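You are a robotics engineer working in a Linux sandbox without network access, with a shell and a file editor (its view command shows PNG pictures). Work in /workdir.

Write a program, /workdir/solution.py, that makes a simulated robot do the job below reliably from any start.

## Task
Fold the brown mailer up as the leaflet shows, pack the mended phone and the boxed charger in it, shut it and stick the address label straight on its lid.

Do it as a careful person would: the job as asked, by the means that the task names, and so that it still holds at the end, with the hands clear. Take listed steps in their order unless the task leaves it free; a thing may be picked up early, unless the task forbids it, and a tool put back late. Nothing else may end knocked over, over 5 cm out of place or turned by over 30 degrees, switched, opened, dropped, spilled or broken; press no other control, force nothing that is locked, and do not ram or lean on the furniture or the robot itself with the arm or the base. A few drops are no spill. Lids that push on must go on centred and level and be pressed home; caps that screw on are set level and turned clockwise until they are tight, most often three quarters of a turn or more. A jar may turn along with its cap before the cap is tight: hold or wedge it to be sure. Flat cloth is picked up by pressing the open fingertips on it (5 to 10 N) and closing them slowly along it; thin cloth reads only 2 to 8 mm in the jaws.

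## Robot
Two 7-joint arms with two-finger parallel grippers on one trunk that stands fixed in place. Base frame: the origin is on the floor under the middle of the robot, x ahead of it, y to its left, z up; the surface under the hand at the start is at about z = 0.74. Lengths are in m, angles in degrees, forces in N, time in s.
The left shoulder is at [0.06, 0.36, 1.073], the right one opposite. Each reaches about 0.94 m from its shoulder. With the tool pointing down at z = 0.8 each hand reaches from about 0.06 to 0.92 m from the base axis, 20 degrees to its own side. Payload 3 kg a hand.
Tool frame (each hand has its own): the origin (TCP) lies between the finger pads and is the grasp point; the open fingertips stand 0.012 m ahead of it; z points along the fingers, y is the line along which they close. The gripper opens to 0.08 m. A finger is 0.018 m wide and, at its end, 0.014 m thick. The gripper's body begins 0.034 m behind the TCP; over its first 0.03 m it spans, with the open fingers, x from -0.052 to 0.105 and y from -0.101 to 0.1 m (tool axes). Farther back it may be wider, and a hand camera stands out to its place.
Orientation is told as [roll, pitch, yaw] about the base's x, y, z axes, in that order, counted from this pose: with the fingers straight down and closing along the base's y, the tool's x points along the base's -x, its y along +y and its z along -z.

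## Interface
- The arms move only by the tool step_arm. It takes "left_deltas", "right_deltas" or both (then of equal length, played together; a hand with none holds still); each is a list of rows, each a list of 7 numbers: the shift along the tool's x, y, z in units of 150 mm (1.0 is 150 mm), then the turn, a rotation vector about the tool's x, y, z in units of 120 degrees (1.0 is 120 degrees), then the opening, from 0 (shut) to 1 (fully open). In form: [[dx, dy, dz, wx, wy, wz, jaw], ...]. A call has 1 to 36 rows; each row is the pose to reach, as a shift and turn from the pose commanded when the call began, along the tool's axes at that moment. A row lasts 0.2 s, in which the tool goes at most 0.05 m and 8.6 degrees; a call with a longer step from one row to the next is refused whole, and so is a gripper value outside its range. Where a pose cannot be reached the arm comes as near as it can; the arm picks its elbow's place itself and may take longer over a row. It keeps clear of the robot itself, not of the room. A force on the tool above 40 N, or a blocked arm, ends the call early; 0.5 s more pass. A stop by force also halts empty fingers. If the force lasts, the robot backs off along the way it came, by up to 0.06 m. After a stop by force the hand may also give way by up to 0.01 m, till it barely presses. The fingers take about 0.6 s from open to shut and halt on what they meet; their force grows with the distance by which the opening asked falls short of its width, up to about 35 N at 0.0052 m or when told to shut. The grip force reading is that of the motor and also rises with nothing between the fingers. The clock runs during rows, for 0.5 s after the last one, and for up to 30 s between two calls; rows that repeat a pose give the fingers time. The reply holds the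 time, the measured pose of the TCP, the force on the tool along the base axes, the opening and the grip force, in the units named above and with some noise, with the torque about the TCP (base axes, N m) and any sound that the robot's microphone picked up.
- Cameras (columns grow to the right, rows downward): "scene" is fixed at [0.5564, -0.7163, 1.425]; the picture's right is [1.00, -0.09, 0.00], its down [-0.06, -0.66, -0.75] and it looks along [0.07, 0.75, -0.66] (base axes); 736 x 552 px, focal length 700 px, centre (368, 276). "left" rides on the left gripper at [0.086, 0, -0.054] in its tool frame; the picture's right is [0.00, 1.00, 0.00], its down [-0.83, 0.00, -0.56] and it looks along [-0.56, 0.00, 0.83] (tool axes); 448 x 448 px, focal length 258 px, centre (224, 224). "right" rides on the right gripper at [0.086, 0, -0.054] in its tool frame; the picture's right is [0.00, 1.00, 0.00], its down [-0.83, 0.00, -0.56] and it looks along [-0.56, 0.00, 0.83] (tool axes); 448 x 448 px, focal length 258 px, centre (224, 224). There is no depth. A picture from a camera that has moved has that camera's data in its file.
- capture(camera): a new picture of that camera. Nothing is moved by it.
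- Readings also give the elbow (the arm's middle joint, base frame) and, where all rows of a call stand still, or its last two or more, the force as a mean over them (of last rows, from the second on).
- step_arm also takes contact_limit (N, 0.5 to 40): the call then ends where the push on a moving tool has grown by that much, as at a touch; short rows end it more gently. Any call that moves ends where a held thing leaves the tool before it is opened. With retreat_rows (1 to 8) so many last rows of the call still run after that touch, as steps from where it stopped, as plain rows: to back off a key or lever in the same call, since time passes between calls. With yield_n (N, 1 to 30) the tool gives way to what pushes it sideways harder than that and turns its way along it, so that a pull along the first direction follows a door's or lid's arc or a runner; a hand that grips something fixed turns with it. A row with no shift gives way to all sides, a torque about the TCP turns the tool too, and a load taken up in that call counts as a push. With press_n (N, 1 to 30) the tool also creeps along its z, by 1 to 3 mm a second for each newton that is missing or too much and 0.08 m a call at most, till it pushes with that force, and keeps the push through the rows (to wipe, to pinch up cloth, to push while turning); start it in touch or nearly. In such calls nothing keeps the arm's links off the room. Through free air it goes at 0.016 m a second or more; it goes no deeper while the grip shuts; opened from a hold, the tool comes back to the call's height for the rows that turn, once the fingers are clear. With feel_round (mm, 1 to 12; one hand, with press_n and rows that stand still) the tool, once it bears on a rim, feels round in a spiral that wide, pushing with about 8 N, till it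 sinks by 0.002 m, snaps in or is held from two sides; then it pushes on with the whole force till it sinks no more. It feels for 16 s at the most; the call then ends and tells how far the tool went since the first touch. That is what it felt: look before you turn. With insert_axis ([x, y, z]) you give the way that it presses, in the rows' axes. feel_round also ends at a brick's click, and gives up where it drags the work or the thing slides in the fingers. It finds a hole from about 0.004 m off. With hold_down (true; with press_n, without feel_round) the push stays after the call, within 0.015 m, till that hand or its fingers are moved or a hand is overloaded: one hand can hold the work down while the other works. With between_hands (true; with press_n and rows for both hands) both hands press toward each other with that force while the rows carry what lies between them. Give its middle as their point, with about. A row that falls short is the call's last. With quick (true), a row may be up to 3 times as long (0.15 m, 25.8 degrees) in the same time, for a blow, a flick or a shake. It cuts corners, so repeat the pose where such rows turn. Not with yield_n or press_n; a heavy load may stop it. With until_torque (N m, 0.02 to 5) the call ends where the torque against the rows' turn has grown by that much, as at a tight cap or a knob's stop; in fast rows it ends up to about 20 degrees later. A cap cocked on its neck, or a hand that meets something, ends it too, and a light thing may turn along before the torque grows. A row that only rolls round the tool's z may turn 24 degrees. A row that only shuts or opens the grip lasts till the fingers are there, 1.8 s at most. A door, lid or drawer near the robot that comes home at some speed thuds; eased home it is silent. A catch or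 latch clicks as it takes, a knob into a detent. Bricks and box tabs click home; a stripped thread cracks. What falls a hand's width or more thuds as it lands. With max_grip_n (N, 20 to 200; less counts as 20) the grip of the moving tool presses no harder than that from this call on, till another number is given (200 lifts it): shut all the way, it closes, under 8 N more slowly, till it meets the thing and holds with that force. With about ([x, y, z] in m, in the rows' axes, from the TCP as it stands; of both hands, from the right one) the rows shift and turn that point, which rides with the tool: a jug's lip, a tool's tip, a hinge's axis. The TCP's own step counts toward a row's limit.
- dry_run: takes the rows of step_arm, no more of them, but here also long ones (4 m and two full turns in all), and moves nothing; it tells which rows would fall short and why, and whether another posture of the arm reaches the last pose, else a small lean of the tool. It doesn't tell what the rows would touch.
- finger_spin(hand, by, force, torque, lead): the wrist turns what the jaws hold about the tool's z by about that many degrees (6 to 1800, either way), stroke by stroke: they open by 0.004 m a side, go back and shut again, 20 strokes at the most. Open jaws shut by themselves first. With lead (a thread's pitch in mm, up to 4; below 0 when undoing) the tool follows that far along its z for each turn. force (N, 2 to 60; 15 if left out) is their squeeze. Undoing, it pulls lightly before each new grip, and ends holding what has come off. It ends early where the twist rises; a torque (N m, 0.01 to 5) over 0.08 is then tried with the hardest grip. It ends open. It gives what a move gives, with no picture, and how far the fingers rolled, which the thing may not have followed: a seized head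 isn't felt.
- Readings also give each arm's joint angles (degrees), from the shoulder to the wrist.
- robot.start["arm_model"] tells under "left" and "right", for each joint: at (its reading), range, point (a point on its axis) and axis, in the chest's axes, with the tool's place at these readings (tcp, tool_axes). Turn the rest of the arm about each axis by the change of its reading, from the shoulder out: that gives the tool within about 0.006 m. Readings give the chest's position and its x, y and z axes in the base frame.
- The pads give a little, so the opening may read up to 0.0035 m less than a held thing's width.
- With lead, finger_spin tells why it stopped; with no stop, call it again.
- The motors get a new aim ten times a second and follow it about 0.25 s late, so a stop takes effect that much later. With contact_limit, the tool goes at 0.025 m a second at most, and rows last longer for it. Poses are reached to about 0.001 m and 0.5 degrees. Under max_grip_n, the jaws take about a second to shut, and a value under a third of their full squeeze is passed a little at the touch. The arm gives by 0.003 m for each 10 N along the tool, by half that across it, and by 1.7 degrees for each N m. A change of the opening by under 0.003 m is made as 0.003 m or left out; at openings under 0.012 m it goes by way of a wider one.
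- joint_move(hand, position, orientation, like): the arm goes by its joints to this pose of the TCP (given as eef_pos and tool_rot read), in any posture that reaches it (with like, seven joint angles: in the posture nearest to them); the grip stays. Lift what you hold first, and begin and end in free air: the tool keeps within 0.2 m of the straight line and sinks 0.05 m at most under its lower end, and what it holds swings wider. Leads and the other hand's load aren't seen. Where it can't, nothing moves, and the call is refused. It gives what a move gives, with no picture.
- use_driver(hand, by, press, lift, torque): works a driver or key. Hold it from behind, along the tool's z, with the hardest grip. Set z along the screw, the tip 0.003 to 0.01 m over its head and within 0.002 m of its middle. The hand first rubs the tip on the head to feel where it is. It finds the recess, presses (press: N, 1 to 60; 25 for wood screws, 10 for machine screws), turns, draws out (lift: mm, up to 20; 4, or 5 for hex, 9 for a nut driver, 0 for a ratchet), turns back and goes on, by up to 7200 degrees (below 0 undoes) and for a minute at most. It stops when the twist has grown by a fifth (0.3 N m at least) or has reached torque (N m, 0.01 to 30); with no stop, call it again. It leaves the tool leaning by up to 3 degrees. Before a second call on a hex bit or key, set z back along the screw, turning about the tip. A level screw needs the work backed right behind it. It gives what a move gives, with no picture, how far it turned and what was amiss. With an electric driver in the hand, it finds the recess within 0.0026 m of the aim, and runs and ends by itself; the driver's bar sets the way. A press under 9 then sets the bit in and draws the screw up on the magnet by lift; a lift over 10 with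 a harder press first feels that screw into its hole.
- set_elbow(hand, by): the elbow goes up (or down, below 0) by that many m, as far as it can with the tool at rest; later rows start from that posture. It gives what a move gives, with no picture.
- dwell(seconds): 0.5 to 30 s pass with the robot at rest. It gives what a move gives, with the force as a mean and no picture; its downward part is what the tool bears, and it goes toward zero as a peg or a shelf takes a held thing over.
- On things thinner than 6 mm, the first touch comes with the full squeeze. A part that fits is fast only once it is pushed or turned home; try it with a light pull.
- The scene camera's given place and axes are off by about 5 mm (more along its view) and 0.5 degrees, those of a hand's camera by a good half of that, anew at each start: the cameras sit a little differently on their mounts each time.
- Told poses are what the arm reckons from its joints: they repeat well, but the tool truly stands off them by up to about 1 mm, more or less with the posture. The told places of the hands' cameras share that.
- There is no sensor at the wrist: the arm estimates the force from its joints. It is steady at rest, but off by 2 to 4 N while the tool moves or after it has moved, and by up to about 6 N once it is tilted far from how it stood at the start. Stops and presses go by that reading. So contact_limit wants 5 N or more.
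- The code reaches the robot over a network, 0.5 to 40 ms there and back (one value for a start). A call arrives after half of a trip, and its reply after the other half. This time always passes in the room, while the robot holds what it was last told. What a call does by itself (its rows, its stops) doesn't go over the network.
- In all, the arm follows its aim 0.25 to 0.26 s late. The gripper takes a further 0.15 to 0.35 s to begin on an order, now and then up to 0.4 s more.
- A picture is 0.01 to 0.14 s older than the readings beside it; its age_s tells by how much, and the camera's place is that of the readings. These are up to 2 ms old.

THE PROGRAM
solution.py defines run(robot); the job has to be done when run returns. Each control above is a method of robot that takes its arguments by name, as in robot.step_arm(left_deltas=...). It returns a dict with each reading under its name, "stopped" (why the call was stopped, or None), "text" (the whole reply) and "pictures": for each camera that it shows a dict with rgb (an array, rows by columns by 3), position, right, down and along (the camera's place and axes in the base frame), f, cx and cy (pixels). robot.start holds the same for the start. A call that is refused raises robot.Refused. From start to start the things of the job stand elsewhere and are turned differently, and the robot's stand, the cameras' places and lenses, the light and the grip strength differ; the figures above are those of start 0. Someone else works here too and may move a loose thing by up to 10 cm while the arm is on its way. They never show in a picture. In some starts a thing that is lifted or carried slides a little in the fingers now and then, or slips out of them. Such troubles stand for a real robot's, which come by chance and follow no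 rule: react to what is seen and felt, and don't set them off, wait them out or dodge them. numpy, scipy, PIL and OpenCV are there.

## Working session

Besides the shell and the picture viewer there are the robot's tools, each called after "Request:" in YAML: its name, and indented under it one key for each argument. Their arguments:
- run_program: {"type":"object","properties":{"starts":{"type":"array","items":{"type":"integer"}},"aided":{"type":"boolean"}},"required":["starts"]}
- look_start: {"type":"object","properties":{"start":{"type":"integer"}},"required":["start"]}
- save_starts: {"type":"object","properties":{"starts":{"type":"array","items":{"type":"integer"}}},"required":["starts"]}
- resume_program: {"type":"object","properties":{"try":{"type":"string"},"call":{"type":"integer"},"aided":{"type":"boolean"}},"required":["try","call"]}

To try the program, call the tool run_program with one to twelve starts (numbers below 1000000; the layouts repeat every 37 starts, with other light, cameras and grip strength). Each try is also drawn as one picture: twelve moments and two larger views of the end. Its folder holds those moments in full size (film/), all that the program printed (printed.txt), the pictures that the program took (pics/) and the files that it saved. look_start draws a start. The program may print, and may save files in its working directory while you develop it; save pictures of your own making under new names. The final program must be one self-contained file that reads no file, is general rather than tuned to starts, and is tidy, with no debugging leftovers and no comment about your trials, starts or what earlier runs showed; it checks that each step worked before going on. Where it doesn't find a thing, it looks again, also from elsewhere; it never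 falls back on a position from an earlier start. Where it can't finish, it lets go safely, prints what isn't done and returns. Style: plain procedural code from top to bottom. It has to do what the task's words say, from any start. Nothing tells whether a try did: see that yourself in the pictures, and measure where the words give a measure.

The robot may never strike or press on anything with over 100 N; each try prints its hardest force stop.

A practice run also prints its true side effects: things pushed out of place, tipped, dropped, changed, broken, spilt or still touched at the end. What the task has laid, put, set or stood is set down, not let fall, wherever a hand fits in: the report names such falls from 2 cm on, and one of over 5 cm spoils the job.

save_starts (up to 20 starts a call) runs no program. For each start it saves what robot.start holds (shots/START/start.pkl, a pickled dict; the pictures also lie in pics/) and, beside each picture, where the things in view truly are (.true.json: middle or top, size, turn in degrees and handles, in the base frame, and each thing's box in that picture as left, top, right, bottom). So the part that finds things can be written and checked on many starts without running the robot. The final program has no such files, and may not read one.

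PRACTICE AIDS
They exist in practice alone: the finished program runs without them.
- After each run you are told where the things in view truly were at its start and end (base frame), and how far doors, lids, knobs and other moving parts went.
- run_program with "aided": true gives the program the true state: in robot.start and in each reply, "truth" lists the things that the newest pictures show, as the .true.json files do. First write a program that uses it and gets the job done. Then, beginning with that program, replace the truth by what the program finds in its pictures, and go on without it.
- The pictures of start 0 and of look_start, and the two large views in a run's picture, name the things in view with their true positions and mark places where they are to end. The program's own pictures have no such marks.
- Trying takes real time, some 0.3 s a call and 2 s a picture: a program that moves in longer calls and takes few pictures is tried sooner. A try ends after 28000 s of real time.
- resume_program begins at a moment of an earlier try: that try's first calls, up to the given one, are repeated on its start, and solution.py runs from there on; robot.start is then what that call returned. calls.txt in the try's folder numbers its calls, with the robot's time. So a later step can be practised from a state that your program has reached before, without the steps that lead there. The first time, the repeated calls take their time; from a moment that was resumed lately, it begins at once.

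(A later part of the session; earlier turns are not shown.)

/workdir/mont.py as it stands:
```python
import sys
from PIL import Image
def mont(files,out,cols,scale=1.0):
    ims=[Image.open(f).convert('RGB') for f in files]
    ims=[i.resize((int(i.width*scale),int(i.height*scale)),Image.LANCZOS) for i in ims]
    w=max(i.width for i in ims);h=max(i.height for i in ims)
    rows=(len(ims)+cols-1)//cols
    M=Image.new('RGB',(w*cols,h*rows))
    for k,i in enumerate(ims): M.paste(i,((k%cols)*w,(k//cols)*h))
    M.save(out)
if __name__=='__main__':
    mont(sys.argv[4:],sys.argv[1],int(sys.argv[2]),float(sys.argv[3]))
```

```bash
cd /workdir; cat src/e_look.py; cat src/h_run.py
```

```text
# ---------------------------------------------------------------- looking

def point_camera(hand, eye, target, bearing, height=160):
    """Bring a hand's camera to the eye, with the target above the open fingers; bearing: of the camera from the hand."""
    along = (target - eye) / np.linalg.norm(target - eye)
    right = np.cross(along, vec(cos(bearing), sin(bearing), 0))
    right /= np.linalg.norm(right)
    rotation = np.column_stack([np.cross(right, along), right, along]) @ turn((0, 1, 0), 20)
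    travel(hand, (eye - rotation @ vec(86, 0, -54), rotation, aim[hand][2] if pinch else 80), height)


def overlook(hand, ahead=0, out=0):
    point_camera(hand, vec(590 + ahead, -(385 + out) * hand, 1190), vec(590 + ahead, -(305 + out) * hand, TABLE), -90 * hand, 240)


def overview(*shift):
    for hand in innermost_first():
        overlook(hand, *shift)
    return [look(hand) for hand in NAME]


def locate(*things):
    """Search the whole table for things, and give the views that were taken."""
    views = overview(-50, 110)
    for shift, strictness in (((0, 0), 1), ((110, -50), .92), ((60, 60), .8)):
        views += overview(*shift)
        found = {thing['name']: find(views, thing, *BENCH, strictness) for thing in things}
        places_of.update({name: pose for name, pose in found.items() if pose is not None})
        things = [thing for thing in things if found[thing['name']] is None]
        if not things:
            return views
    raise Trouble(f'the {things[0]["name"]} is nowhere to be seen')


def watch(hand, height=160, eye=(-90, 215, 340), target=(-15, 95, 20), bearing=-122):
    """Turn a hand's camera on the mailer from the hand's own side."""
    middle, side = world((0, 30, 0)), vec(1, -hand, 1)
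    point_camera(hand, middle + side * eye, middle + side * target, hand * bearing, height)


def inspect(height=160):
    """Take both hands off the mailer and measure it."""
    for hand in sorted(NAME, key=lambda hand: -aim[hand][0][2]):
        rise(hand, height)
        if np.linalg.norm((aim[LEFT][0] - aim[RIGHT][0])[:2]) < 200:
            go(hand, (aim[hand][0] - (0, 70 * hand, 0), None, None), exact=False)
    for hand in innermost_first():
        watch(hand, height)
    if not measure_mailer([look(hand) for hand in NAME]):
        check(measure_mailer(overview()), 'the mailer is not seen')
        for hand in NAME:
            watch(hand)
        measure_mailer([look(hand) for hand in NAME])


def verify(expected, within=15, height=160):
    """Check that panels have come to rest at about these angles."""
    bend.update(expected)
    unsure.update(expected)
    inspect(height)
    for panel, angle in expected.items():
        check(abs(bend[panel] - angle) < within, f'{panel} rests at {bend[panel]:.0f} degrees')


def confirm(hand):
    """Check with a watching hand that the mailer still lies where it did."""
    before = frame['pose']
    check(measure_mailer([look(hand)]), 'the mailer is not seen')
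    moved = abs(frame['pose'] - before)
    check(np.all(moved < (8, 8, 5)), 'the mailer has moved')
    if moved.max() < 3:
        set_frame((before + frame['pose']) / 2)


def survey():
    """Find all things, calibrate the cameras on the flat mailer, and choose where to fold it."""
    mount.update({hand: np.zeros(6) for hand in NAME})
    views = overview()
    set_frame(search_mailer(views, (600, 0), (260, 360), np.arange(0, 360, 10)))
    set_frame(fit_mailer(views, frame['pose'], {})[1])
    for hand in NAME:
        watch(hand, eye=(-110, 130, 320), target=(0, 90, 0), bearing=-175)
        views.append(look(hand))
        watch(hand)
        views.append(look(hand))
    check(calibrate(views), 'the flat mailer is not seen')
    wide = locate(PHONE, CHARGER, LABEL)
    map_table(views[2:] + wide, find(wide, MAT, *BENCH))
    room['goal'] = plan_work_pose()


# ---------------------------------------------------------------- the phone and the charger

def upright_grip(pose):
    return spin(grip_bearing(pose[2]) - 180) @ DOWN


def reaching_lean(pose):
    """The turn of the left hand, mostly about the line of its jaws, that brings a far thing within reach."""
    x, y, _ = (vec(*pose[:2], 0) - (60, 360, 0)) @ upright_grip(pose)
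    distance = np.hypot(x, y)
    return turn(vec(-y, 10 * x, 0) * distance / (10 * x * x + y * y), max(distance - 775, 0) / 3.6)


def holding_thing(thing, pose, rotation, lift=0, opening=0):
    """The left hand's pose with its fingertips a little way down the sides of a thing."""
    return placed((0, 0, thing['size'][2] - thing['bite'] + lift), pose) - 12 * rotation[:, 2], rotation, opening


def check_hold(thing):
    check(abs(gap(LEFT) - thing['size'][0]) < 4, f'the {thing["name"]} is not in the fingers')


def take(thing):
    """Look at a thing from close by, and lift it across its width with the left hand. Tells how that hand leans."""
    name, opening = thing['name'], thing['size'][0] + 15
    for _ in range(4):
        expected = places_of[name]
        lean = reaching_lean(expected)
        travel(LEFT, holding_thing(thing, expected, upright_grip(expected) @ lean, 70, 80), 200)
        pose = find([look(LEFT)], thing, expected, (40, 40), .75)
        if pose is None:
            locate(thing)
            continue
        places_of[name] = pose
        swing = wrap(pose[2] - expected[2], 180)
        if np.linalg.norm(pose[:2] - expected[:2]) < 12 and abs(swing) < 10:
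            break
    else:
        raise Trouble(f'the {name} is not where it seemed to be')
    grip = holding_thing(thing, pose, spin(swing) @ aim[LEFT][1], 0, opening)
    go(LEFT, raised(grip, 45), raised(grip, 22), STAY, STAY, step=20)
    check(not go(LEFT, grip, step=2, contact_limit=10), f'a finger met something beside the {name}')
    jaws(LEFT, 0)
    check_hold(thing)
    go(LEFT, raised(aim[LEFT], 30), step=15)
    check_hold(thing)
    places_of[name] = vec(*pose[:2], expected[2])
    return lean


def lower(thing, drop):
    """Lower the held thing by about that much till it rests. Tells how much sooner it did."""
    check_hold(thing)
    floor = aim[LEFT][0][2] - drop
    if not go(LEFT, raised(aim[LEFT], 14 - drop), step=4, contact_limit=10):
        touch_down(LEFT, 22, 5)
    check_hold(thing)
    return aim[LEFT][0][2] - floor


def release(opening):
    jaws(LEFT, opening)
    go(LEFT, raised(aim[LEFT], 100), step=15)


def park(thing, lean):
    """Set the held thing down out of the mailer's way."""
    to = plan_parking(thing)
    place, rotation, _ = holding_thing(thing, to, upright_grip(to) @ lean, 30)
    middle = (aim[LEFT][0] + place) / 2
    go(LEFT, (middle, None, 0), (middle, rotation, 0), (place, rotation, 0), STAY, step=20)
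    places_of[thing['name']] = to
    lower(thing, 30)
    release(thing['size'][0] + 12)


def look_round():
    """Find the phone, the charger and the mailer anew."""
    locate(PHONE, CHARGER)
    inspect()
    room['astray'] = False


def clear_the_way(margin=-3):
    """Park the things that lie within a margin of the room that the mailer needs."""
    things = [thing for thing in (PHONE, CHARGER) if in_the_way(thing, margin)]
    if things:
        room['astray'] = True
        overlook(RIGHT)
        for thing in things:
            park(thing, take(thing))
        look_round()


def lies_in_box(thing, camera, floor):
    travel(LEFT, at(LEFT, (0, 0, 190), camera, opening=80), 200)
    pose = find([look(LEFT)], {**thing, 'floor': floor}, frame['pose'], (32, 32), .7)
    return pose is not None and np.all(abs(local(body(thing, pose))[:, :2]) < (82, 51))


def pack(thing, camera, floor, opening):
    """Carry a thing low over the table to the box and set it down on what lies that high in it."""
    name = thing['name']
    def holding(x, y, z):
        return at(LEFT, (x, y, z + thing['size'][2] - thing['bite']), camera)
    def note_place(x, y=0):
        places_of[name] = vec(*world((-x, y, 0))[:2], frame['pose'][2] + 90 + camera)
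    overlook(RIGHT)
    if np.linalg.norm(places_of[name][:2] - frame['pose'][:2]) > 60 or not lies_in_box(thing, camera, floor):
        lean = take(thing)
        if lean[2, 2] < cos(2):
            park(thing, lean)
            take(thing)
        lane, clear = 175 + 40 * abs(frame['axes'][:, 0] @ aim[LEFT][1][:, 1]), -8 - 37 * cos(camera)
        beside = holding(lane, clear, 30)
        past_lid = world(np.minimum(local(aim[LEFT][0]), (-lane, 230, 99)))
        go(LEFT, (past_lid, None, 0), (beside[0], None, 0), beside, step=25)
        note_place(lane, clear)
        check_hold(thing)
        confirm(RIGHT)
        note_place(0)
        way = [holding(lane, clear, 74), holding(0, clear, 74), holding(0, 0, 74)]
        go(LEFT, *way, STAY, step=25)
        if lower(thing, 74 - floor) > 25:
            go(LEFT, *way[::-1], beside, step=25)
            note_place(lane, clear)
            raise Trouble(f'the {name} does not go into the box')
        release(opening)
        check(lies_in_box(thing, camera, floor), f'the {name} does not lie in the box')
    inspect(240)


# ---------------------------------------------------------------- the job

def withdraw():
    """Set down or let go of whatever the hands hold, and lift them gently off the work."""
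    for hand in (RIGHT, LEFT):
        aim[hand] = (*measured(hand), aim[hand][2])
        try:
            if aim[hand][2] == 0 and gap(hand) > 40:
                go(hand, raised(aim[hand], TABLE + 18 - aim[hand][0][2]), step=5, contact_limit=5)
            if (1 < gap(hand) < 40 or aim[hand][2] < gap(hand) - 1) and not pinch:
                jaws(hand, min(80, gap(hand) + (7 if gap(hand) > 40 else 20)))
            go(hand, raised(aim[hand], 45), step=4, exact=False)
            rise(hand, 200)
        except Trouble as trouble:
            print(f'The {NAME[hand]} hand did not come clear: {trouble}')


def achieve(what, step, *arguments):
    """Do a step, and do it again from a fresh look if it goes wrong."""
    for attempt in range(8):
        try:
            if attempt and room:
                inspect(240)
            if room.get('astray'):
                look_round()
                clear_the_way(10)
            return step(*arguments)
        except Trouble as trouble:
            print(f'Could not {what}: {trouble}')
            withdraw()
    raise Trouble(what)


def run(the_robot):
    global robot
    robot = the_robot
    reading.update(robot.start)
    for hand in NAME:
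        aim[hand] = (*measured(hand), min(80, gap(hand)))
    steps = [('find the things', survey),
             ('make room', clear_the_way, 10),
             ('fold the first back ear', fold_first_ear),
             ('slide the mailer to its place', slide_mailer),
             ('fold the second back ear', fold_second_ear),
             ('lift the front wall', kink_front_wall),
             ('fold the front wall', fold_front_wall),
             ('fold the right front ear', fold_front_ear, RIGHT),
             ('fold the left front ear', fold_front_ear, LEFT),
             ('raise the back wall', raise_back_wall)]
    for side in (RIGHT, LEFT):
        steps += [(f'fold the {NAME[side]} inner wall', fold_inner_wall, side),
                  (f'raise the {NAME[side]} outer wall', raise_outer_wall, side),
                  (f'lock the {NAME[side]} side', lock_side, side)]
    steps += [('fold the left wing', fold_wing, LEFT),
              ('fold the right wing', fold_wing, RIGHT),
              ('crease the tuck flap', bend_lid_back),
              ('pack the charger', pack, CHARGER, -90, 3, 66),
              ('pack the phone', pack, PHONE, 0, 22, 56),
              ('stand the lid up', stand_lid_up),
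              ('shut the lid', shut_lid),
              ('stick the label on', stick_label),
              ('press the label down', press_label)]
    for index, step in enumerate(steps):
        try:
            achieve(*step)
        except Trouble:
            print('Not done:', ', '.join(what for what, *_ in steps[index:]))
            return
    print('The mailer is folded, packed, shut and labelled.')
```

```bash
cd /workdir; for s in 203 204 206; do echo == $s; cat runs/082_start$s/printed.txt; ls runs/082_start$s; wc -l runs/082_start$s/calls.txt; done
```

```text
== 203
Could not make room: the phone is not in the fingers
Could not pack the charger: the charger is not in the fingers
Could not pack the charger: the mailer is not seen
Could not pack the charger: the mailer is not seen
Could not pack the charger: the mailer is not seen
Could not pack the charger: the mailer is not seen
Could not pack the charger: the mailer is not seen
Could not pack the charger: the mailer is not seen
Could not pack the charger: the mailer is not seen
Not done: pack the charger, pack the phone, stand the lid up, shut the lid, stick the label on, press the label down
calls.txt
film
film.png
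pics
printed.txt
solution.py
626 runs/082_start203/calls.txt
== 204
Could not pack the charger: the charger is not in the fingers
Could not pack the charger: a finger met something beside the charger
Could not pack the charger: the mailer is not seen
Could not pack the charger: the mailer is not seen
Could not pack the charger: the mailer is not seen
Could not pack the charger: the mailer is not seen
Could not pack the charger: the mailer is not seen
Could not pack the charger: the mailer is not seen
Not done: pack the charger, pack the phone, stand the lid up, shut the lid, stick the label on, press the label down
calls.txt
film
film.png
pics
printed.txt
solution.py
572 runs/082_start204/calls.txt
== 206
Could not lift the front wall: stopped in row 8 (left hand): the force on the tool passed its limit at 40 N (the readings are from after the stop); the commanded pose is now the measured one
Could not fold the front wall: stopped in row 10 (left hand): the force on the tool passed its limit at 40 N (the readings are from after the stop); the commanded pose is now the measured one
Could not pack the charger: the charger is not in the fingers
The mailer is folded, packed, shut and labelled.
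calls.txt
film
film.png
pics
printed.txt
solution.py
703 runs/082_start206/calls.txt
```

```bash
cd /workdir; cat src/a_base.py src/b_motion.py
```

```text
"""Fold the mailer, pack the phone and the charger, shut the lid and stick the label on it.

Lengths are in mm and angles in degrees. The mailer's frame has its origin on the table under the
middle of the base, X along the base to the right, Y towards the lid and Z up.
"""
import itertools
import re

import cv2
import numpy as np
from scipy.spatial.transform import Rotation

LEFT, RIGHT = -1, 1
NAME = {LEFT: 'left', RIGHT: 'right'}
DOWN = np.diag([-1., 1., -1.])
STAY = (None, None, None)
TABLE = 740.

robot = None
reading = {}    # the newest readings
aim = {}        # hand: place, rotation and opening that it was last told
mount = {}      # hand: shift and turn by which its camera sits off the told place
frame = {}      # origin and axes of the mailer
bend = {}       # panel: angle at its crease
locked = set()  # panels that can no longer move
unsure = set()  # panels that have been handled since they were last measured
places_of = {}  # name of a thing: its pose where it was last seen
room = {}       # the free space on the table, and the pose in which the mailer is folded
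pinch = {}      # how the label sits in the fingers


class Trouble(Exception):
    """A step did not work."""


# ---------------------------------------------------------------- geometry

def vec(*values):
    return np.array(values, float)


def sin(degrees):
    return np.sin(np.radians(degrees))


def cos(degrees):
    return np.cos(np.radians(degrees))


def wrap(degrees, period=360):
    return (degrees + period / 2) % period - period / 2


def turn(axis, degrees):
    return cv2.Rodrigues(vec(*axis) * np.radians(degrees))[0]


def spin(degrees):
    return turn((0, 0, 1), degrees)


def block(*spans):
    return vec(*itertools.product(*spans))


def patch(xs, ys, z=0, step=12):
    """Points spread over a level rectangle."""
    return block(*[np.linspace(*span, 2 + int(abs(span[1] - span[0]) / step)) for span in (xs, ys)], [z])


def border(width, length, z=0, step=12):
    points = patch((-width / 2, width / 2), (-length / 2, length / 2), z, step)
    return points[(abs(points[:, 0]) == width / 2) | (abs(points[:, 1]) == length / 2)]


def placed(points, pose):
    """Points of a thing in the base frame, the thing standing on the table at (x, y, yaw)."""
    return np.asarray(points, float) @ spin(pose[2]).T + vec(pose[0], pose[1], TABLE)


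def set_frame(pose):
    frame.update(pose=vec(*pose), origin=vec(pose[0], pose[1], TABLE), axes=spin(pose[2]))


def world(point):
    return frame['origin'] + frame['axes'] @ np.asarray(point, float)


def local(point):
    return (point - frame['origin']) @ frame['axes']


def both_halves(half):
    return half + [(-x, y) for x, y in half[::-1]]


# panel: the panel that it hangs on, and its outline, which ends with the crease
PANELS = {'base': (None, both_halves([(-91, 51.5), (-91, -51.5)])),
          'front wall': ('base', both_halves([(-87.5, -51.5), (-87.5, -109.5)])),
          'back wall': ('base', both_halves([(87.5, 51.5), (87.5, 109.4)])),
          'lid': ('back wall', both_halves([(79.5, 109.4), (79.5, 209.1)])),
          'tuck': ('lid', both_halves([(74.5, 209.1), (74.5, 239), (68.6, 253), (54.5, 259)]))}
for half in NAME:
    for panel, parent, outline in (
            ('front ear', 'front wall', [(87.5, -107), (110, -106), (135, -90), (135, -54), (87.5, -54)]),
            ('back ear', 'back wall', [(87.5, 54), (135, 54), (135, 90), (110, 106), (87.5, 107)]),
            ('outer wall', 'base', [(91, -52), (149, -52), (149, 52), (91, 52)]),
            ('wall top', ('outer wall', half), [(149, -48), (155.6, -48), (155.6, 48), (149, 48)]),
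            ('inner wall', ('wall top', half), [(155.6, -48), (211.5, -45.5), (211.5, 45.5), (155.6, 48)]),
            ('wing', 'lid', [(79.5, 111), (100, 120), (117, 138), (128, 153), (128, 183), (79.5, 202)])):
        PANELS[panel, half] = parent, [(half * x, y) for x, y in outline[::half]]


def mailer_solids(angles):
    """Corners of each panel, 3 mm thick, in the mailer's frame."""
    motions, solids = {None: (np.eye(3), np.zeros(3))}, []
    for panel, (parent, outline) in PANELS.items():
        rotation, shift = motions[parent]
        pivot, axis = vec(*outline[0], 1.5), vec(*outline[0], 0) - vec(*outline[-1], 0)
        fold = turn(axis / np.linalg.norm(axis), angles.get(panel, 0))
        rotation, shift = motions[panel] = rotation @ fold, shift + rotation @ (pivot - fold @ pivot)
        solids.append(vec(*[(x, y, z) for z in (0, 3) for x, y in outline]) @ rotation.T + shift)
    return solids


# ---------------------------------------------------------------- moving the hands

def measured(hand):
    rotation = Rotation.from_euler('xyz', reading[NAME[hand] + '_tool_rot'], degrees=True).as_matrix() @ DOWN
    return vec(*reading[NAME[hand] + '_eef_pos']) * 1000, rotation


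def gap(hand):
    return reading[NAME[hand] + '_finger_gap'] * 1000


def fell_short():
    return 'out of reach' in reading['text']


def check(condition, complaint):
    if not condition:
        raise Trouble(complaint)


def rows_along(hand, way, step, swing):
    """Poses from the present aim through the waypoints (place, rotation, opening; None keeps one)."""
    place, rotation, opening = aim[hand]
    rows = []
    for point in way:
        to, to_rotation, opening = [old if new is None else new for old, new in zip((place, rotation, opening), point)]
        axis = Rotation.from_matrix(rotation.T @ to_rotation).as_rotvec(degrees=True)
        count = max(1, int(np.ceil(max(np.linalg.norm(to - place) / step, np.linalg.norm(axis) / swing) - 1e-6)))
        rows += [(place + share * (to - place), rotation @ turn(axis, share), opening) for share in np.arange(1, count + 1) / count]
        place, rotation = to, to_rotation
    return rows


def go(hand, *way, step=40., swing=8., exact=True, **options):
    """Move a hand through waypoints. Tells whether a touch that was asked for ended the move."""
    rows, pressing = rows_along(hand, way, step, swing), 'press_n' in options
    while rows:
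        place, rotation, _ = aim[hand]
        batch, rows = rows[:36], rows[36:]
        deltas = [np.r_[rotation.T @ (to - place) / 150, Rotation.from_matrix(rotation.T @ to_rotation).as_rotvec(degrees=True) / 120,
                        np.clip(opening / 80, 0, 1)].tolist() for to, to_rotation, opening in batch]
        reading.update(robot.step_arm(**{NAME[hand] + '_deltas': deltas}, **options))
        stopped = reading['stopped'] or ('a pose is out of reach' if exact and fell_short() else '')
        aim[hand] = (*measured(hand), batch[-1][2]) if stopped or pressing or fell_short() else batch[-1]
        released = re.search(r'row (\d+).*held thing left', stopped)
        if released:
            rows = [] if pressing else rows_along(hand, batch[int(released[1]) - 1:] + rows, step, swing)
        elif stopped:
            check('as much as was asked' in stopped, stopped)
            return True
    return False


def at(side, point, camera, lean=(0, 0), finger=(0, 0), opening=0, back=0):
    """Hand pose that puts a point of the fingertips at a point of the mailer's frame.

    All is told for the right side and mirrored for the left. camera: bearing of the hand's camera;
    lean: how far the wrist leans from upright, and its bearing; finger: the tip's point (tool x, y);
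    back: how far the hand is drawn back along its fingers.
    """
    mirror = np.diag([side, 1., 1.])
    rotation = turn((-sin(lean[1]), cos(lean[1]), 0), lean[0]) @ spin(camera - 180) @ DOWN
    place = vec(*point) - rotation @ vec(*finger, 12 + back)
    return world(mirror @ place), frame['axes'] @ mirror @ rotation @ np.diag([1., side, 1.]), opening


def raised(pose, by):
    return pose[0] + vec(0, 0, by), pose[1], pose[2]


def jaws(hand, opening):
    go(hand, (None, None, opening), STAY)


def let_go(hand, opening=40):
    jaws(hand, opening)
    go(hand, raised(aim[hand], 50))


def touch_down(hand, depth, limit=6):
    """Lower the hand slowly till it meets something, and tell how far it went."""
    start = aim[hand][0][2]
    check(go(hand, raised(aim[hand], -depth), step=.8, contact_limit=limit), 'the hand met nothing')
    return start - aim[hand][0][2]


def downward(hand, pull=0):
    """Down, or that many degrees from it towards the robot, in the axes of a tool."""
    return (aim[hand][1].T @ vec(-sin(pull), 0, -cos(pull))).tolist()


def hold_down(hand, newtons, pull=0):
    go(hand, *[STAY] * 5, press_n=newtons, hold_down=True, insert_axis=downward(hand, pull))


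def outward(hand, bearing):
    """A bearing of the base frame as a hand sees it: 0 is to its own side, -90 is towards the robot."""
    return wrap(hand * bearing + 90)


def cross(hand, place, rotation):
    """Swing the arm to a pose in free air, its elbow out and away from the other arm. Tells whether it could."""
    camera = outward(hand, np.degrees(np.arctan2(rotation[1, 0], rotation[0, 0])))
    posture = [-70, 55, 75, 140, -80, 60, float(np.clip(-35 - camera, -200, 110))]
    angles = Rotation.from_matrix(rotation @ DOWN).as_euler('xyz', degrees=True)
    try:
        reading.update(robot.joint_move(hand=NAME[hand], position=(place / 1000).tolist(), orientation=angles.tolist(), like=posture))
    except robot.Refused:
        return False
    aim[hand] = (*measured(hand), aim[hand][2])
    check(not reading['stopped'], reading['stopped'])
    return True


def rise(hand, height):
    if aim[hand][0][2] < TABLE + height - 15:
        go(hand, *[raised(aim[hand], by) for by in (4, 12, TABLE + height - aim[hand][0][2])], exact=False)


def nearer_hand():
    return LEFT if frame['pose'][1] > 0 else RIGHT


def innermost_first():
    return sorted(NAME, key=lambda hand: -hand * aim[hand][0][1])


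def bend_wrist(hand):
    """Turn the tool about the sixth joint, since the arm cannot swing while that is stretched."""
    *_, sixth, seventh = reading[NAME[hand] + '_joint angles']
    place, rotation, _ = aim[hand]
    go(hand, (place + (0, 0, 30), rotation @ turn((hand * sin(seventh), cos(seventh), 0), max(30 - sixth, 0)), None), exact=False)


def travel(hand, pose, height=160):
    """Rise, cross over at a safe height above the table, and sink to the pose."""
    rise(hand, height)
    drop = max(0, TABLE + height - pose[0][2])
    above = raised(pose, drop)
    crossed = cross(hand, *above[:2])
    if not crossed:
        bend_wrist(hand)
        crossed = cross(hand, *above[:2])
    if crossed and not drop and abs(aim[hand][2] - pose[2]) < 1:
        return
    go(hand, above, STAY, *[raised(pose, by) for by in (30, 16, 7, 2) if by < drop], pose)
```

```bash
cd /workdir; grep -n "" runs/082_start203/calls.txt | sed -n '440,530p' | cut -c1-170; ls runs/082_start203/pics | tail -100 | tr '\n' ' '
```

```text
440:440 798.3 s step_arm
441:441 800.4 s step_arm
442:442 802.6 s step_arm
443:443 804.8 s step_arm
444:444 806.9 s step_arm
445:445 809.4 s step_arm
446:446 811.5 s step_arm
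447:447 812.8 s step_arm
448:448 813.7 s step_arm
449:449 815.0 s step_arm
450:450 817.1 s step_arm
451:451 819.3 s joint_move
452:452 821.0 s step_arm
453:453 823.6 s joint_move
454:454 823.6 s capture
455:455 823.6 s capture
456:456 826.5 s joint_move
457:457 829.4 s step_arm
458:458 832.8 s step_arm
459:459 834.3 s step_arm
460:460 834.3 s capture
461:461 836.0 s joint_move
462:462 838.1 s step_arm
463:463 839.4 s step_arm
464:464 840.8 s step_arm
465:465 846.3 s step_arm
466:466 848.0 s step_arm
467:467 849.3 s step_arm
468:468 850.2 s step_arm
469:469 851.7 s step_arm
470:470 855.2 s joint_move
471:471 857.5 s step_arm
472:472 863.7 s step_arm
473:473 866.6 s step_arm
474:474 868.1 s step_arm
475:475 869.8 s step_arm
476:476 872.4 s joint_move
477:477 874.0 s step_arm
478:478 876.5 s joint_move
479:479 876.5 s capture
480:480 876.5 s capture
481:481 879.4 s joint_move
482:482 881.5 s step_arm
483:483 884.6 s step_arm
484:484 886.1 s step_arm
485:485 886.1 s capture
486:486 887.9 s joint_move
487:487 890.0 s step_arm
488:488 891.3 s step_arm
489:489 892.6 s step_arm
490:490 898.1 s step_arm
491:491 900.6 s step_arm
492:492 901.9 s step_arm
493:493 902.8 s step_arm
494:494 904.1 s step_arm
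495:495 907.5 s joint_move
496:496 909.9 s step_arm
497:497 916.0 s step_arm
498:498 919.0 s step_arm
499:499 920.5 s step_arm
500:500 922.2 s step_arm
501:501 924.4 s joint_move
502:502 927.0 s joint_move
503:503 929.4 s step_arm
504:504 929.4 s capture
505:505 929.4 s capture
506:506 932.3 s joint_move
507:507 934.4 s step_arm
508:508 938.1 s step_arm
509:509 939.7 s step_arm
510:510 939.7 s capture
511:511 941.5 s joint_move
512:512 943.0 s step_arm
513:513 944.3 s step_arm
514:514 945.6 s step_arm
515:515 953.3 s step_arm
516:516 955.6 s step_arm
517:517 956.9 s step_arm
518:518 957.8 s step_arm
519:519 959.0 s step_arm
520:520 960.7 s step_arm
521:521 962.5 s joint_move
522:522 964.1 s step_arm
523:523 966.4 s joint_move
524:524 966.4 s capture
525:525 966.4 s capture
526:526 968.8 s joint_move
527:527 971.9 s joint_move
528:528 974.0 s step_arm
529:529 974.0 s capture
530:530 975.9 s step_arm
416_right.json 416_right.png 422_left.json 422_left.png 444_left.json 444_left.png 445_right.json 445_right.png 450_left.json 450_left.png 469_left.json 469_left.png 470_right.json 470_right.png 475_left.json 475_left.png 501_left.json 501_left.png 502_right.json 502_right.png 507_left.json 507_left.png 527_left.json 527_left.png 528_right.json 528_right.png 534_right.json 534_right.png 554_left.json 554_left.png 555_right.json 555_right.png 560_right.json 560_right.png 574_left.json 574_left.png 575_right.json 575_right.png 579_left.json 579_left.png 591_left.json 591_left.png 592_right.json 592_right.png 596_left.json 596_left.png 600_left.json 600_left.png 604_left.json 604_left.png 610_right.json 610_right.png 621_left.json 621_left.png 622_right.json 622_right.png 625_left.json 625_left.png 626_right.json 626_right.png 631_left.json 631_left.png 632_right.json 632_right.png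 635_left.json 635_left.png 636_right.json 636_right.png 641_left.json 641_left.png 642_right.json 642_right.png 645_left.json 645_left.png 646_right.json 646_right.png 651_left.json 651_left.png 652_right.json 652_right.png 656_left.json 656_left.png 657_right.json 657_right.png 662_left.json 662_left.png 663_right.json 663_right.png 666_left.json 666_left.png 667_right.json 667_right.png 672_left.json 672_left.png 673_right.json 673_right.png 676_left.json 676_left.png 677_right.json 677_right.png 
```

```bash
cd /workdir; sed -n '530,626p' runs/082_start203/calls.txt | tr '\n' ';'; ls runs/082_start203/film
```

```text
530 975.9 s step_arm;531 978.6 s step_arm;532 980.3 s step_arm;533 983.2 s step_arm;534 986.1 s step_arm;535 987.6 s step_arm;536 988.7 s step_arm;537 991.8 s joint_move;538 992.9 s step_arm;539 994.8 s joint_move;540 994.8 s capture;541 994.8 s capture;542 996.7 s joint_move;543 999.9 s joint_move;544 1002.0 s step_arm;545 1002.0 s capture;546 1003.6 s step_arm;547 1006.4 s joint_move;548 1008.5 s step_arm;549 1008.5 s capture;550 1010.1 s step_arm;551 1012.9 s joint_move;552 1015.0 s step_arm;553 1015.0 s capture;554 1016.8 s step_arm;555 1019.5 s step_arm;556 1021.3 s step_arm;557 1022.2 s step_arm;558 1026.9 s step_arm;559 1026.9 s capture;560 1030.0 s step_arm;561 1032.2 s step_arm;562 1033.3 s step_arm;563 1036.2 s step_arm;564 1037.8 s step_arm;565 1038.9 s step_arm;566 1041.2 s joint_move;567 1042.3 s step_arm;568 1044.2 s joint_move;569 1044.2 s capture;570 1044.2 s capture;571 1046.5 s joint_move;572 1048.3 s joint_move;573 1048.3 s capture;574 1048.3 s capture;575 1051.6 s step_arm;576 1054.5 s step_arm;577 1056.5 s joint_move;578 1058.3 s joint_move;579 1058.3 s capture;580 1058.4 s capture;581 1060.7 s joint_move;582 1062.6 s joint_move;583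 1062.6 s capture;584 1062.6 s capture;585 1065.9 s step_arm;586 1068.8 s step_arm;587 1070.7 s joint_move;588 1072.5 s joint_move;589 1072.6 s capture;590 1072.6 s capture;591 1074.7 s joint_move;592 1076.5 s joint_move;593 1076.5 s capture;594 1076.5 s capture;595 1079.8 s step_arm;596 1082.7 s step_arm;597 1084.6 s joint_move;598 1086.5 s joint_move;599 1086.5 s capture;600 1086.5 s capture;601 1088.7 s joint_move;602 1090.4 s joint_move;603 1090.5 s capture;604 1090.5 s capture;605 1093.7 s step_arm;606 1096.6 s step_arm;607 1098.5 s joint_move;608 1100.4 s joint_move;609 1100.4 s capture;610 1100.4 s capture;611 1102.7 s joint_move;612 1104.5 s joint_move;613 1104.5 s capture;614 1104.5 s capture;615 1107.7 s step_arm;616 1110.6 s step_arm;617 1112.5 s joint_move;618 1114.4 s joint_move;619 1114.4 s capture;620 1114.4 s capture;621 1116.7 s joint_move;622 1118.5 s joint_move;623 1118.5 s capture;624 1118.5 s capture;625 1121.8 s step_arm;626 1124.7 s step_arm;00_0s.png
01_56s.png
02_79s.png
03_133s.png
04_199s.png
05_280s.png
06_346s.png
07_494s.png
08_679s.png
09_881s.png
10_979s.png
11_1125s.png
```

View /workdir/runs/082_start203/film.png

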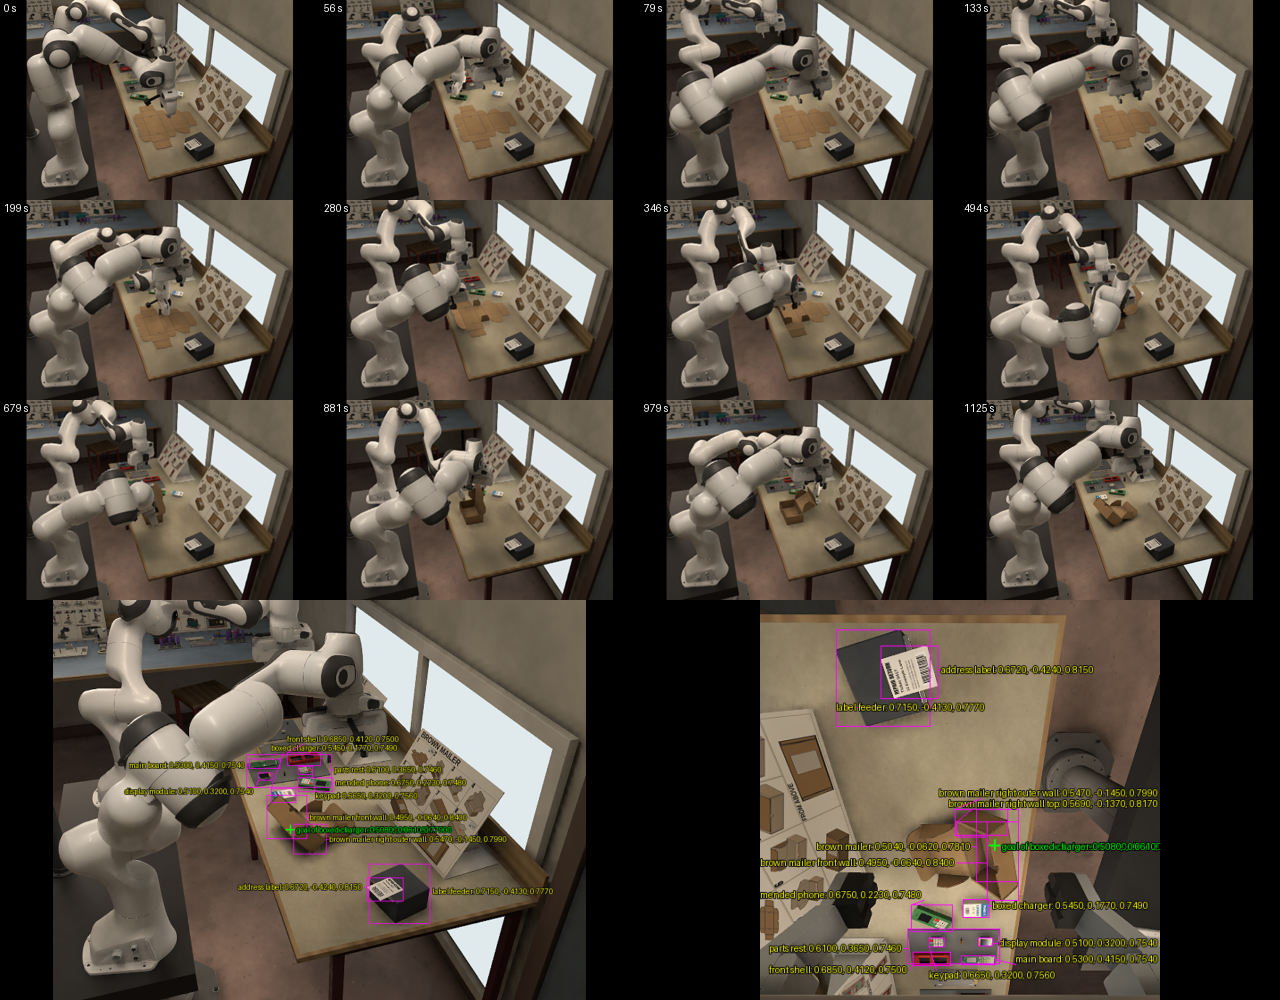

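```bash
cd /workdir; P=runs/082_start203/pics; python3 mont.py view/a.png 4 0.8 $P/579_left.png $P/591_left.png $P/592_right.png $P/596_left.png $P/600_left.png $P/604_left.png $P/610_right.png $P/621_left.png $P/622_right.png $P/625_left.png $P/626_right.png $P/631_left.png
```

```text
(no output)
```

View /workdir/view/a.png

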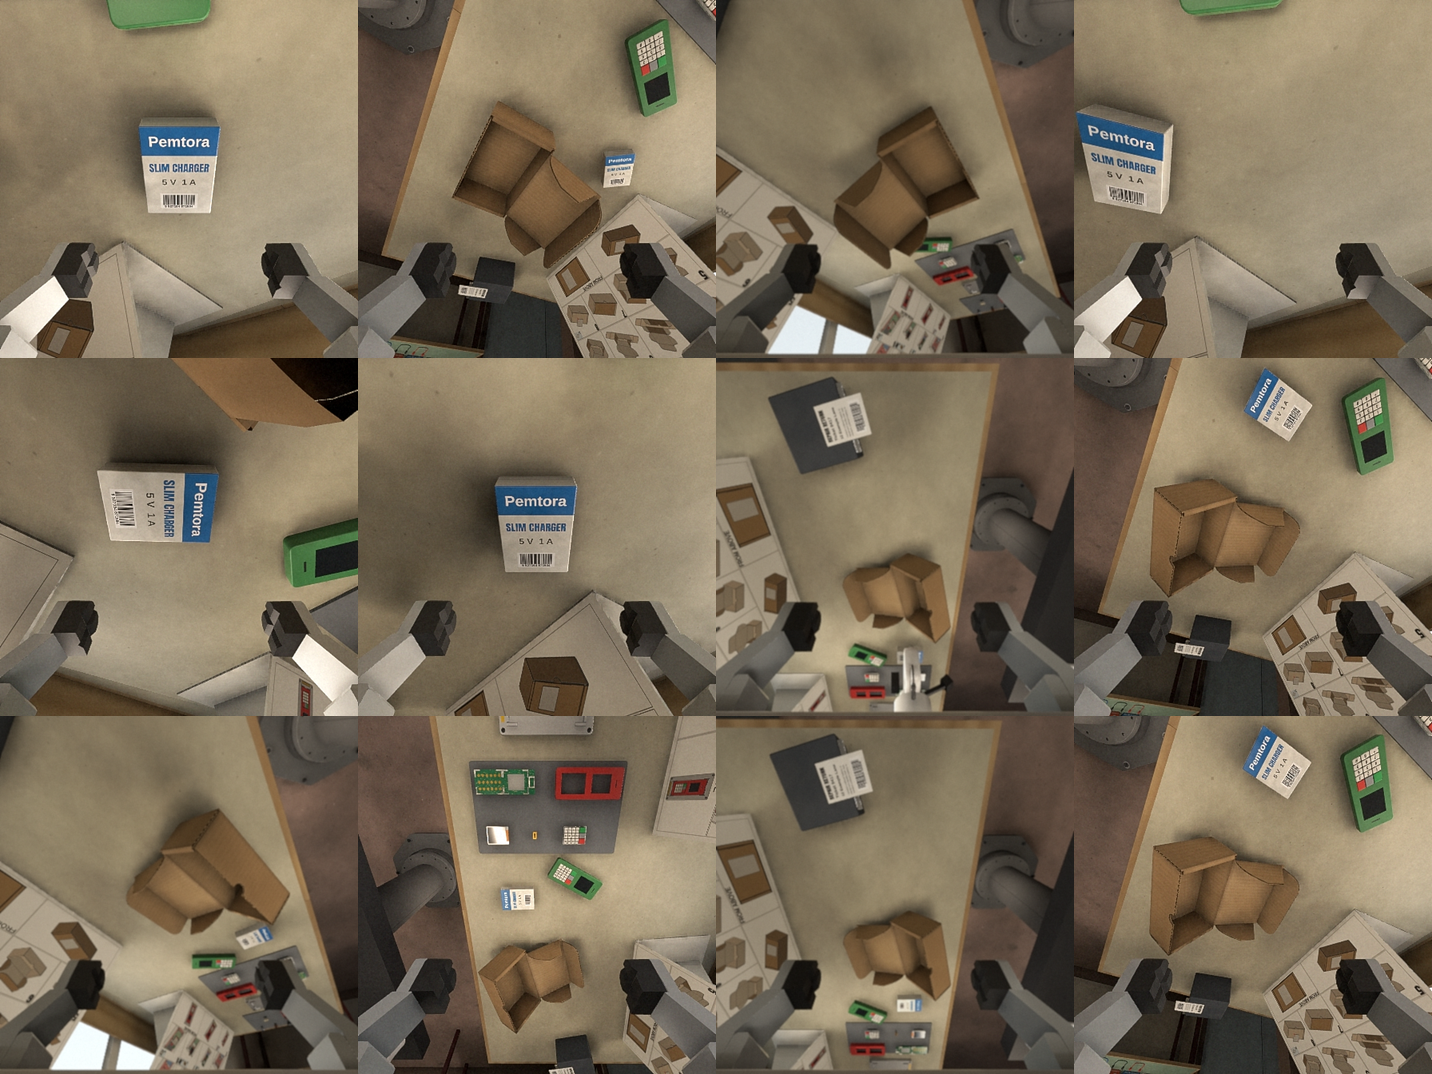

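```bash
cd /workdir; ls runs/082_start204/pics/*.png | tail -42 | head -20 | xargs -n1 basename | tr '\n' ' '; echo; ls runs/082_start206/pics/*.png | tail -36 | xargs -n1 basename | tr '\n' ' '; echo; sed -n '440,500p' runs/082_start204/calls.txt | tr '\n' ';'
```

```text
426_left.png 453_left.png 454_right.png 459_left.png 479_left.png 480_right.png 485_right.png 505_left.png 506_right.png 511_right.png 526_left.png 527_right.png 531_left.png 543_left.png 544_right.png 548_left.png 552_left.png 556_left.png 566_left.png 567_right.png 
553_right.png 558_right.png 578_left.png 579_right.png 584_right.png 599_left.png 600_right.png 604_left.png 610_right.png 621_left.png 622_right.png 625_left.png 629_left.png 630_right.png 634_left.png 640_right.png 649_left.png 653_left.png 654_right.png 660_right.png 675_left.png 676_right.png 681_right.png 697_left.png 698_right.png 700_right.png 710_left.png 713_left.png 731_left.png 732_right.png 733_left.png 734_right.png 758_left.png 759_right.png 760_left.png 761_right.png 
440 806.4 s step_arm;441 807.7 s step_arm;442 813.2 s step_arm;443 814.9 s step_arm;444 816.2 s step_arm;445 817.1 s step_arm;446 818.5 s step_arm;447 821.8 s joint_move;448 824.1 s step_arm;449 830.2 s step_arm;450 833.1 s step_arm;451 834.7 s step_arm;452 836.5 s step_arm;453 839.3 s joint_move;454 842.1 s joint_move;455 843.2 s step_arm;456 843.2 s capture;457 843.2 s capture;458 846.3 s joint_move;459 848.4 s step_arm;460 852.1 s step_arm;461 853.7 s step_arm;462 853.7 s capture;463 855.4 s joint_move;464 857.0 s step_arm;465 858.4 s step_arm;466 859.7 s step_arm;467 867.4 s step_arm;468 870.2 s step_arm;469 871.5 s step_arm;470 872.5 s step_arm;471 873.6 s step_arm;472 875.3 s step_arm;473 877.9 s joint_move;474 879.7 s joint_move;475 882.0 s step_arm;476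 882.0 s capture;477 882.1 s capture;478 884.4 s joint_move;479 885.8 s joint_move;480 887.9 s step_arm;481 887.9 s capture;482 889.7 s step_arm;483 892.4 s step_arm;484 894.1 s step_arm;485 897.0 s step_arm;486 899.9 s step_arm;487 901.5 s step_arm;488 902.6 s step_arm;489 903.9 s joint_move;490 905.0 s step_arm;491 907.0 s joint_move;492 907.0 s capture;493 907.0 s capture;494 909.0 s joint_move;495 910.6 s joint_move;496 912.7 s step_arm;497 912.7 s capture;498 914.3 s step_arm;499 915.2 s joint_move;500 917.3 s step_arm;
```

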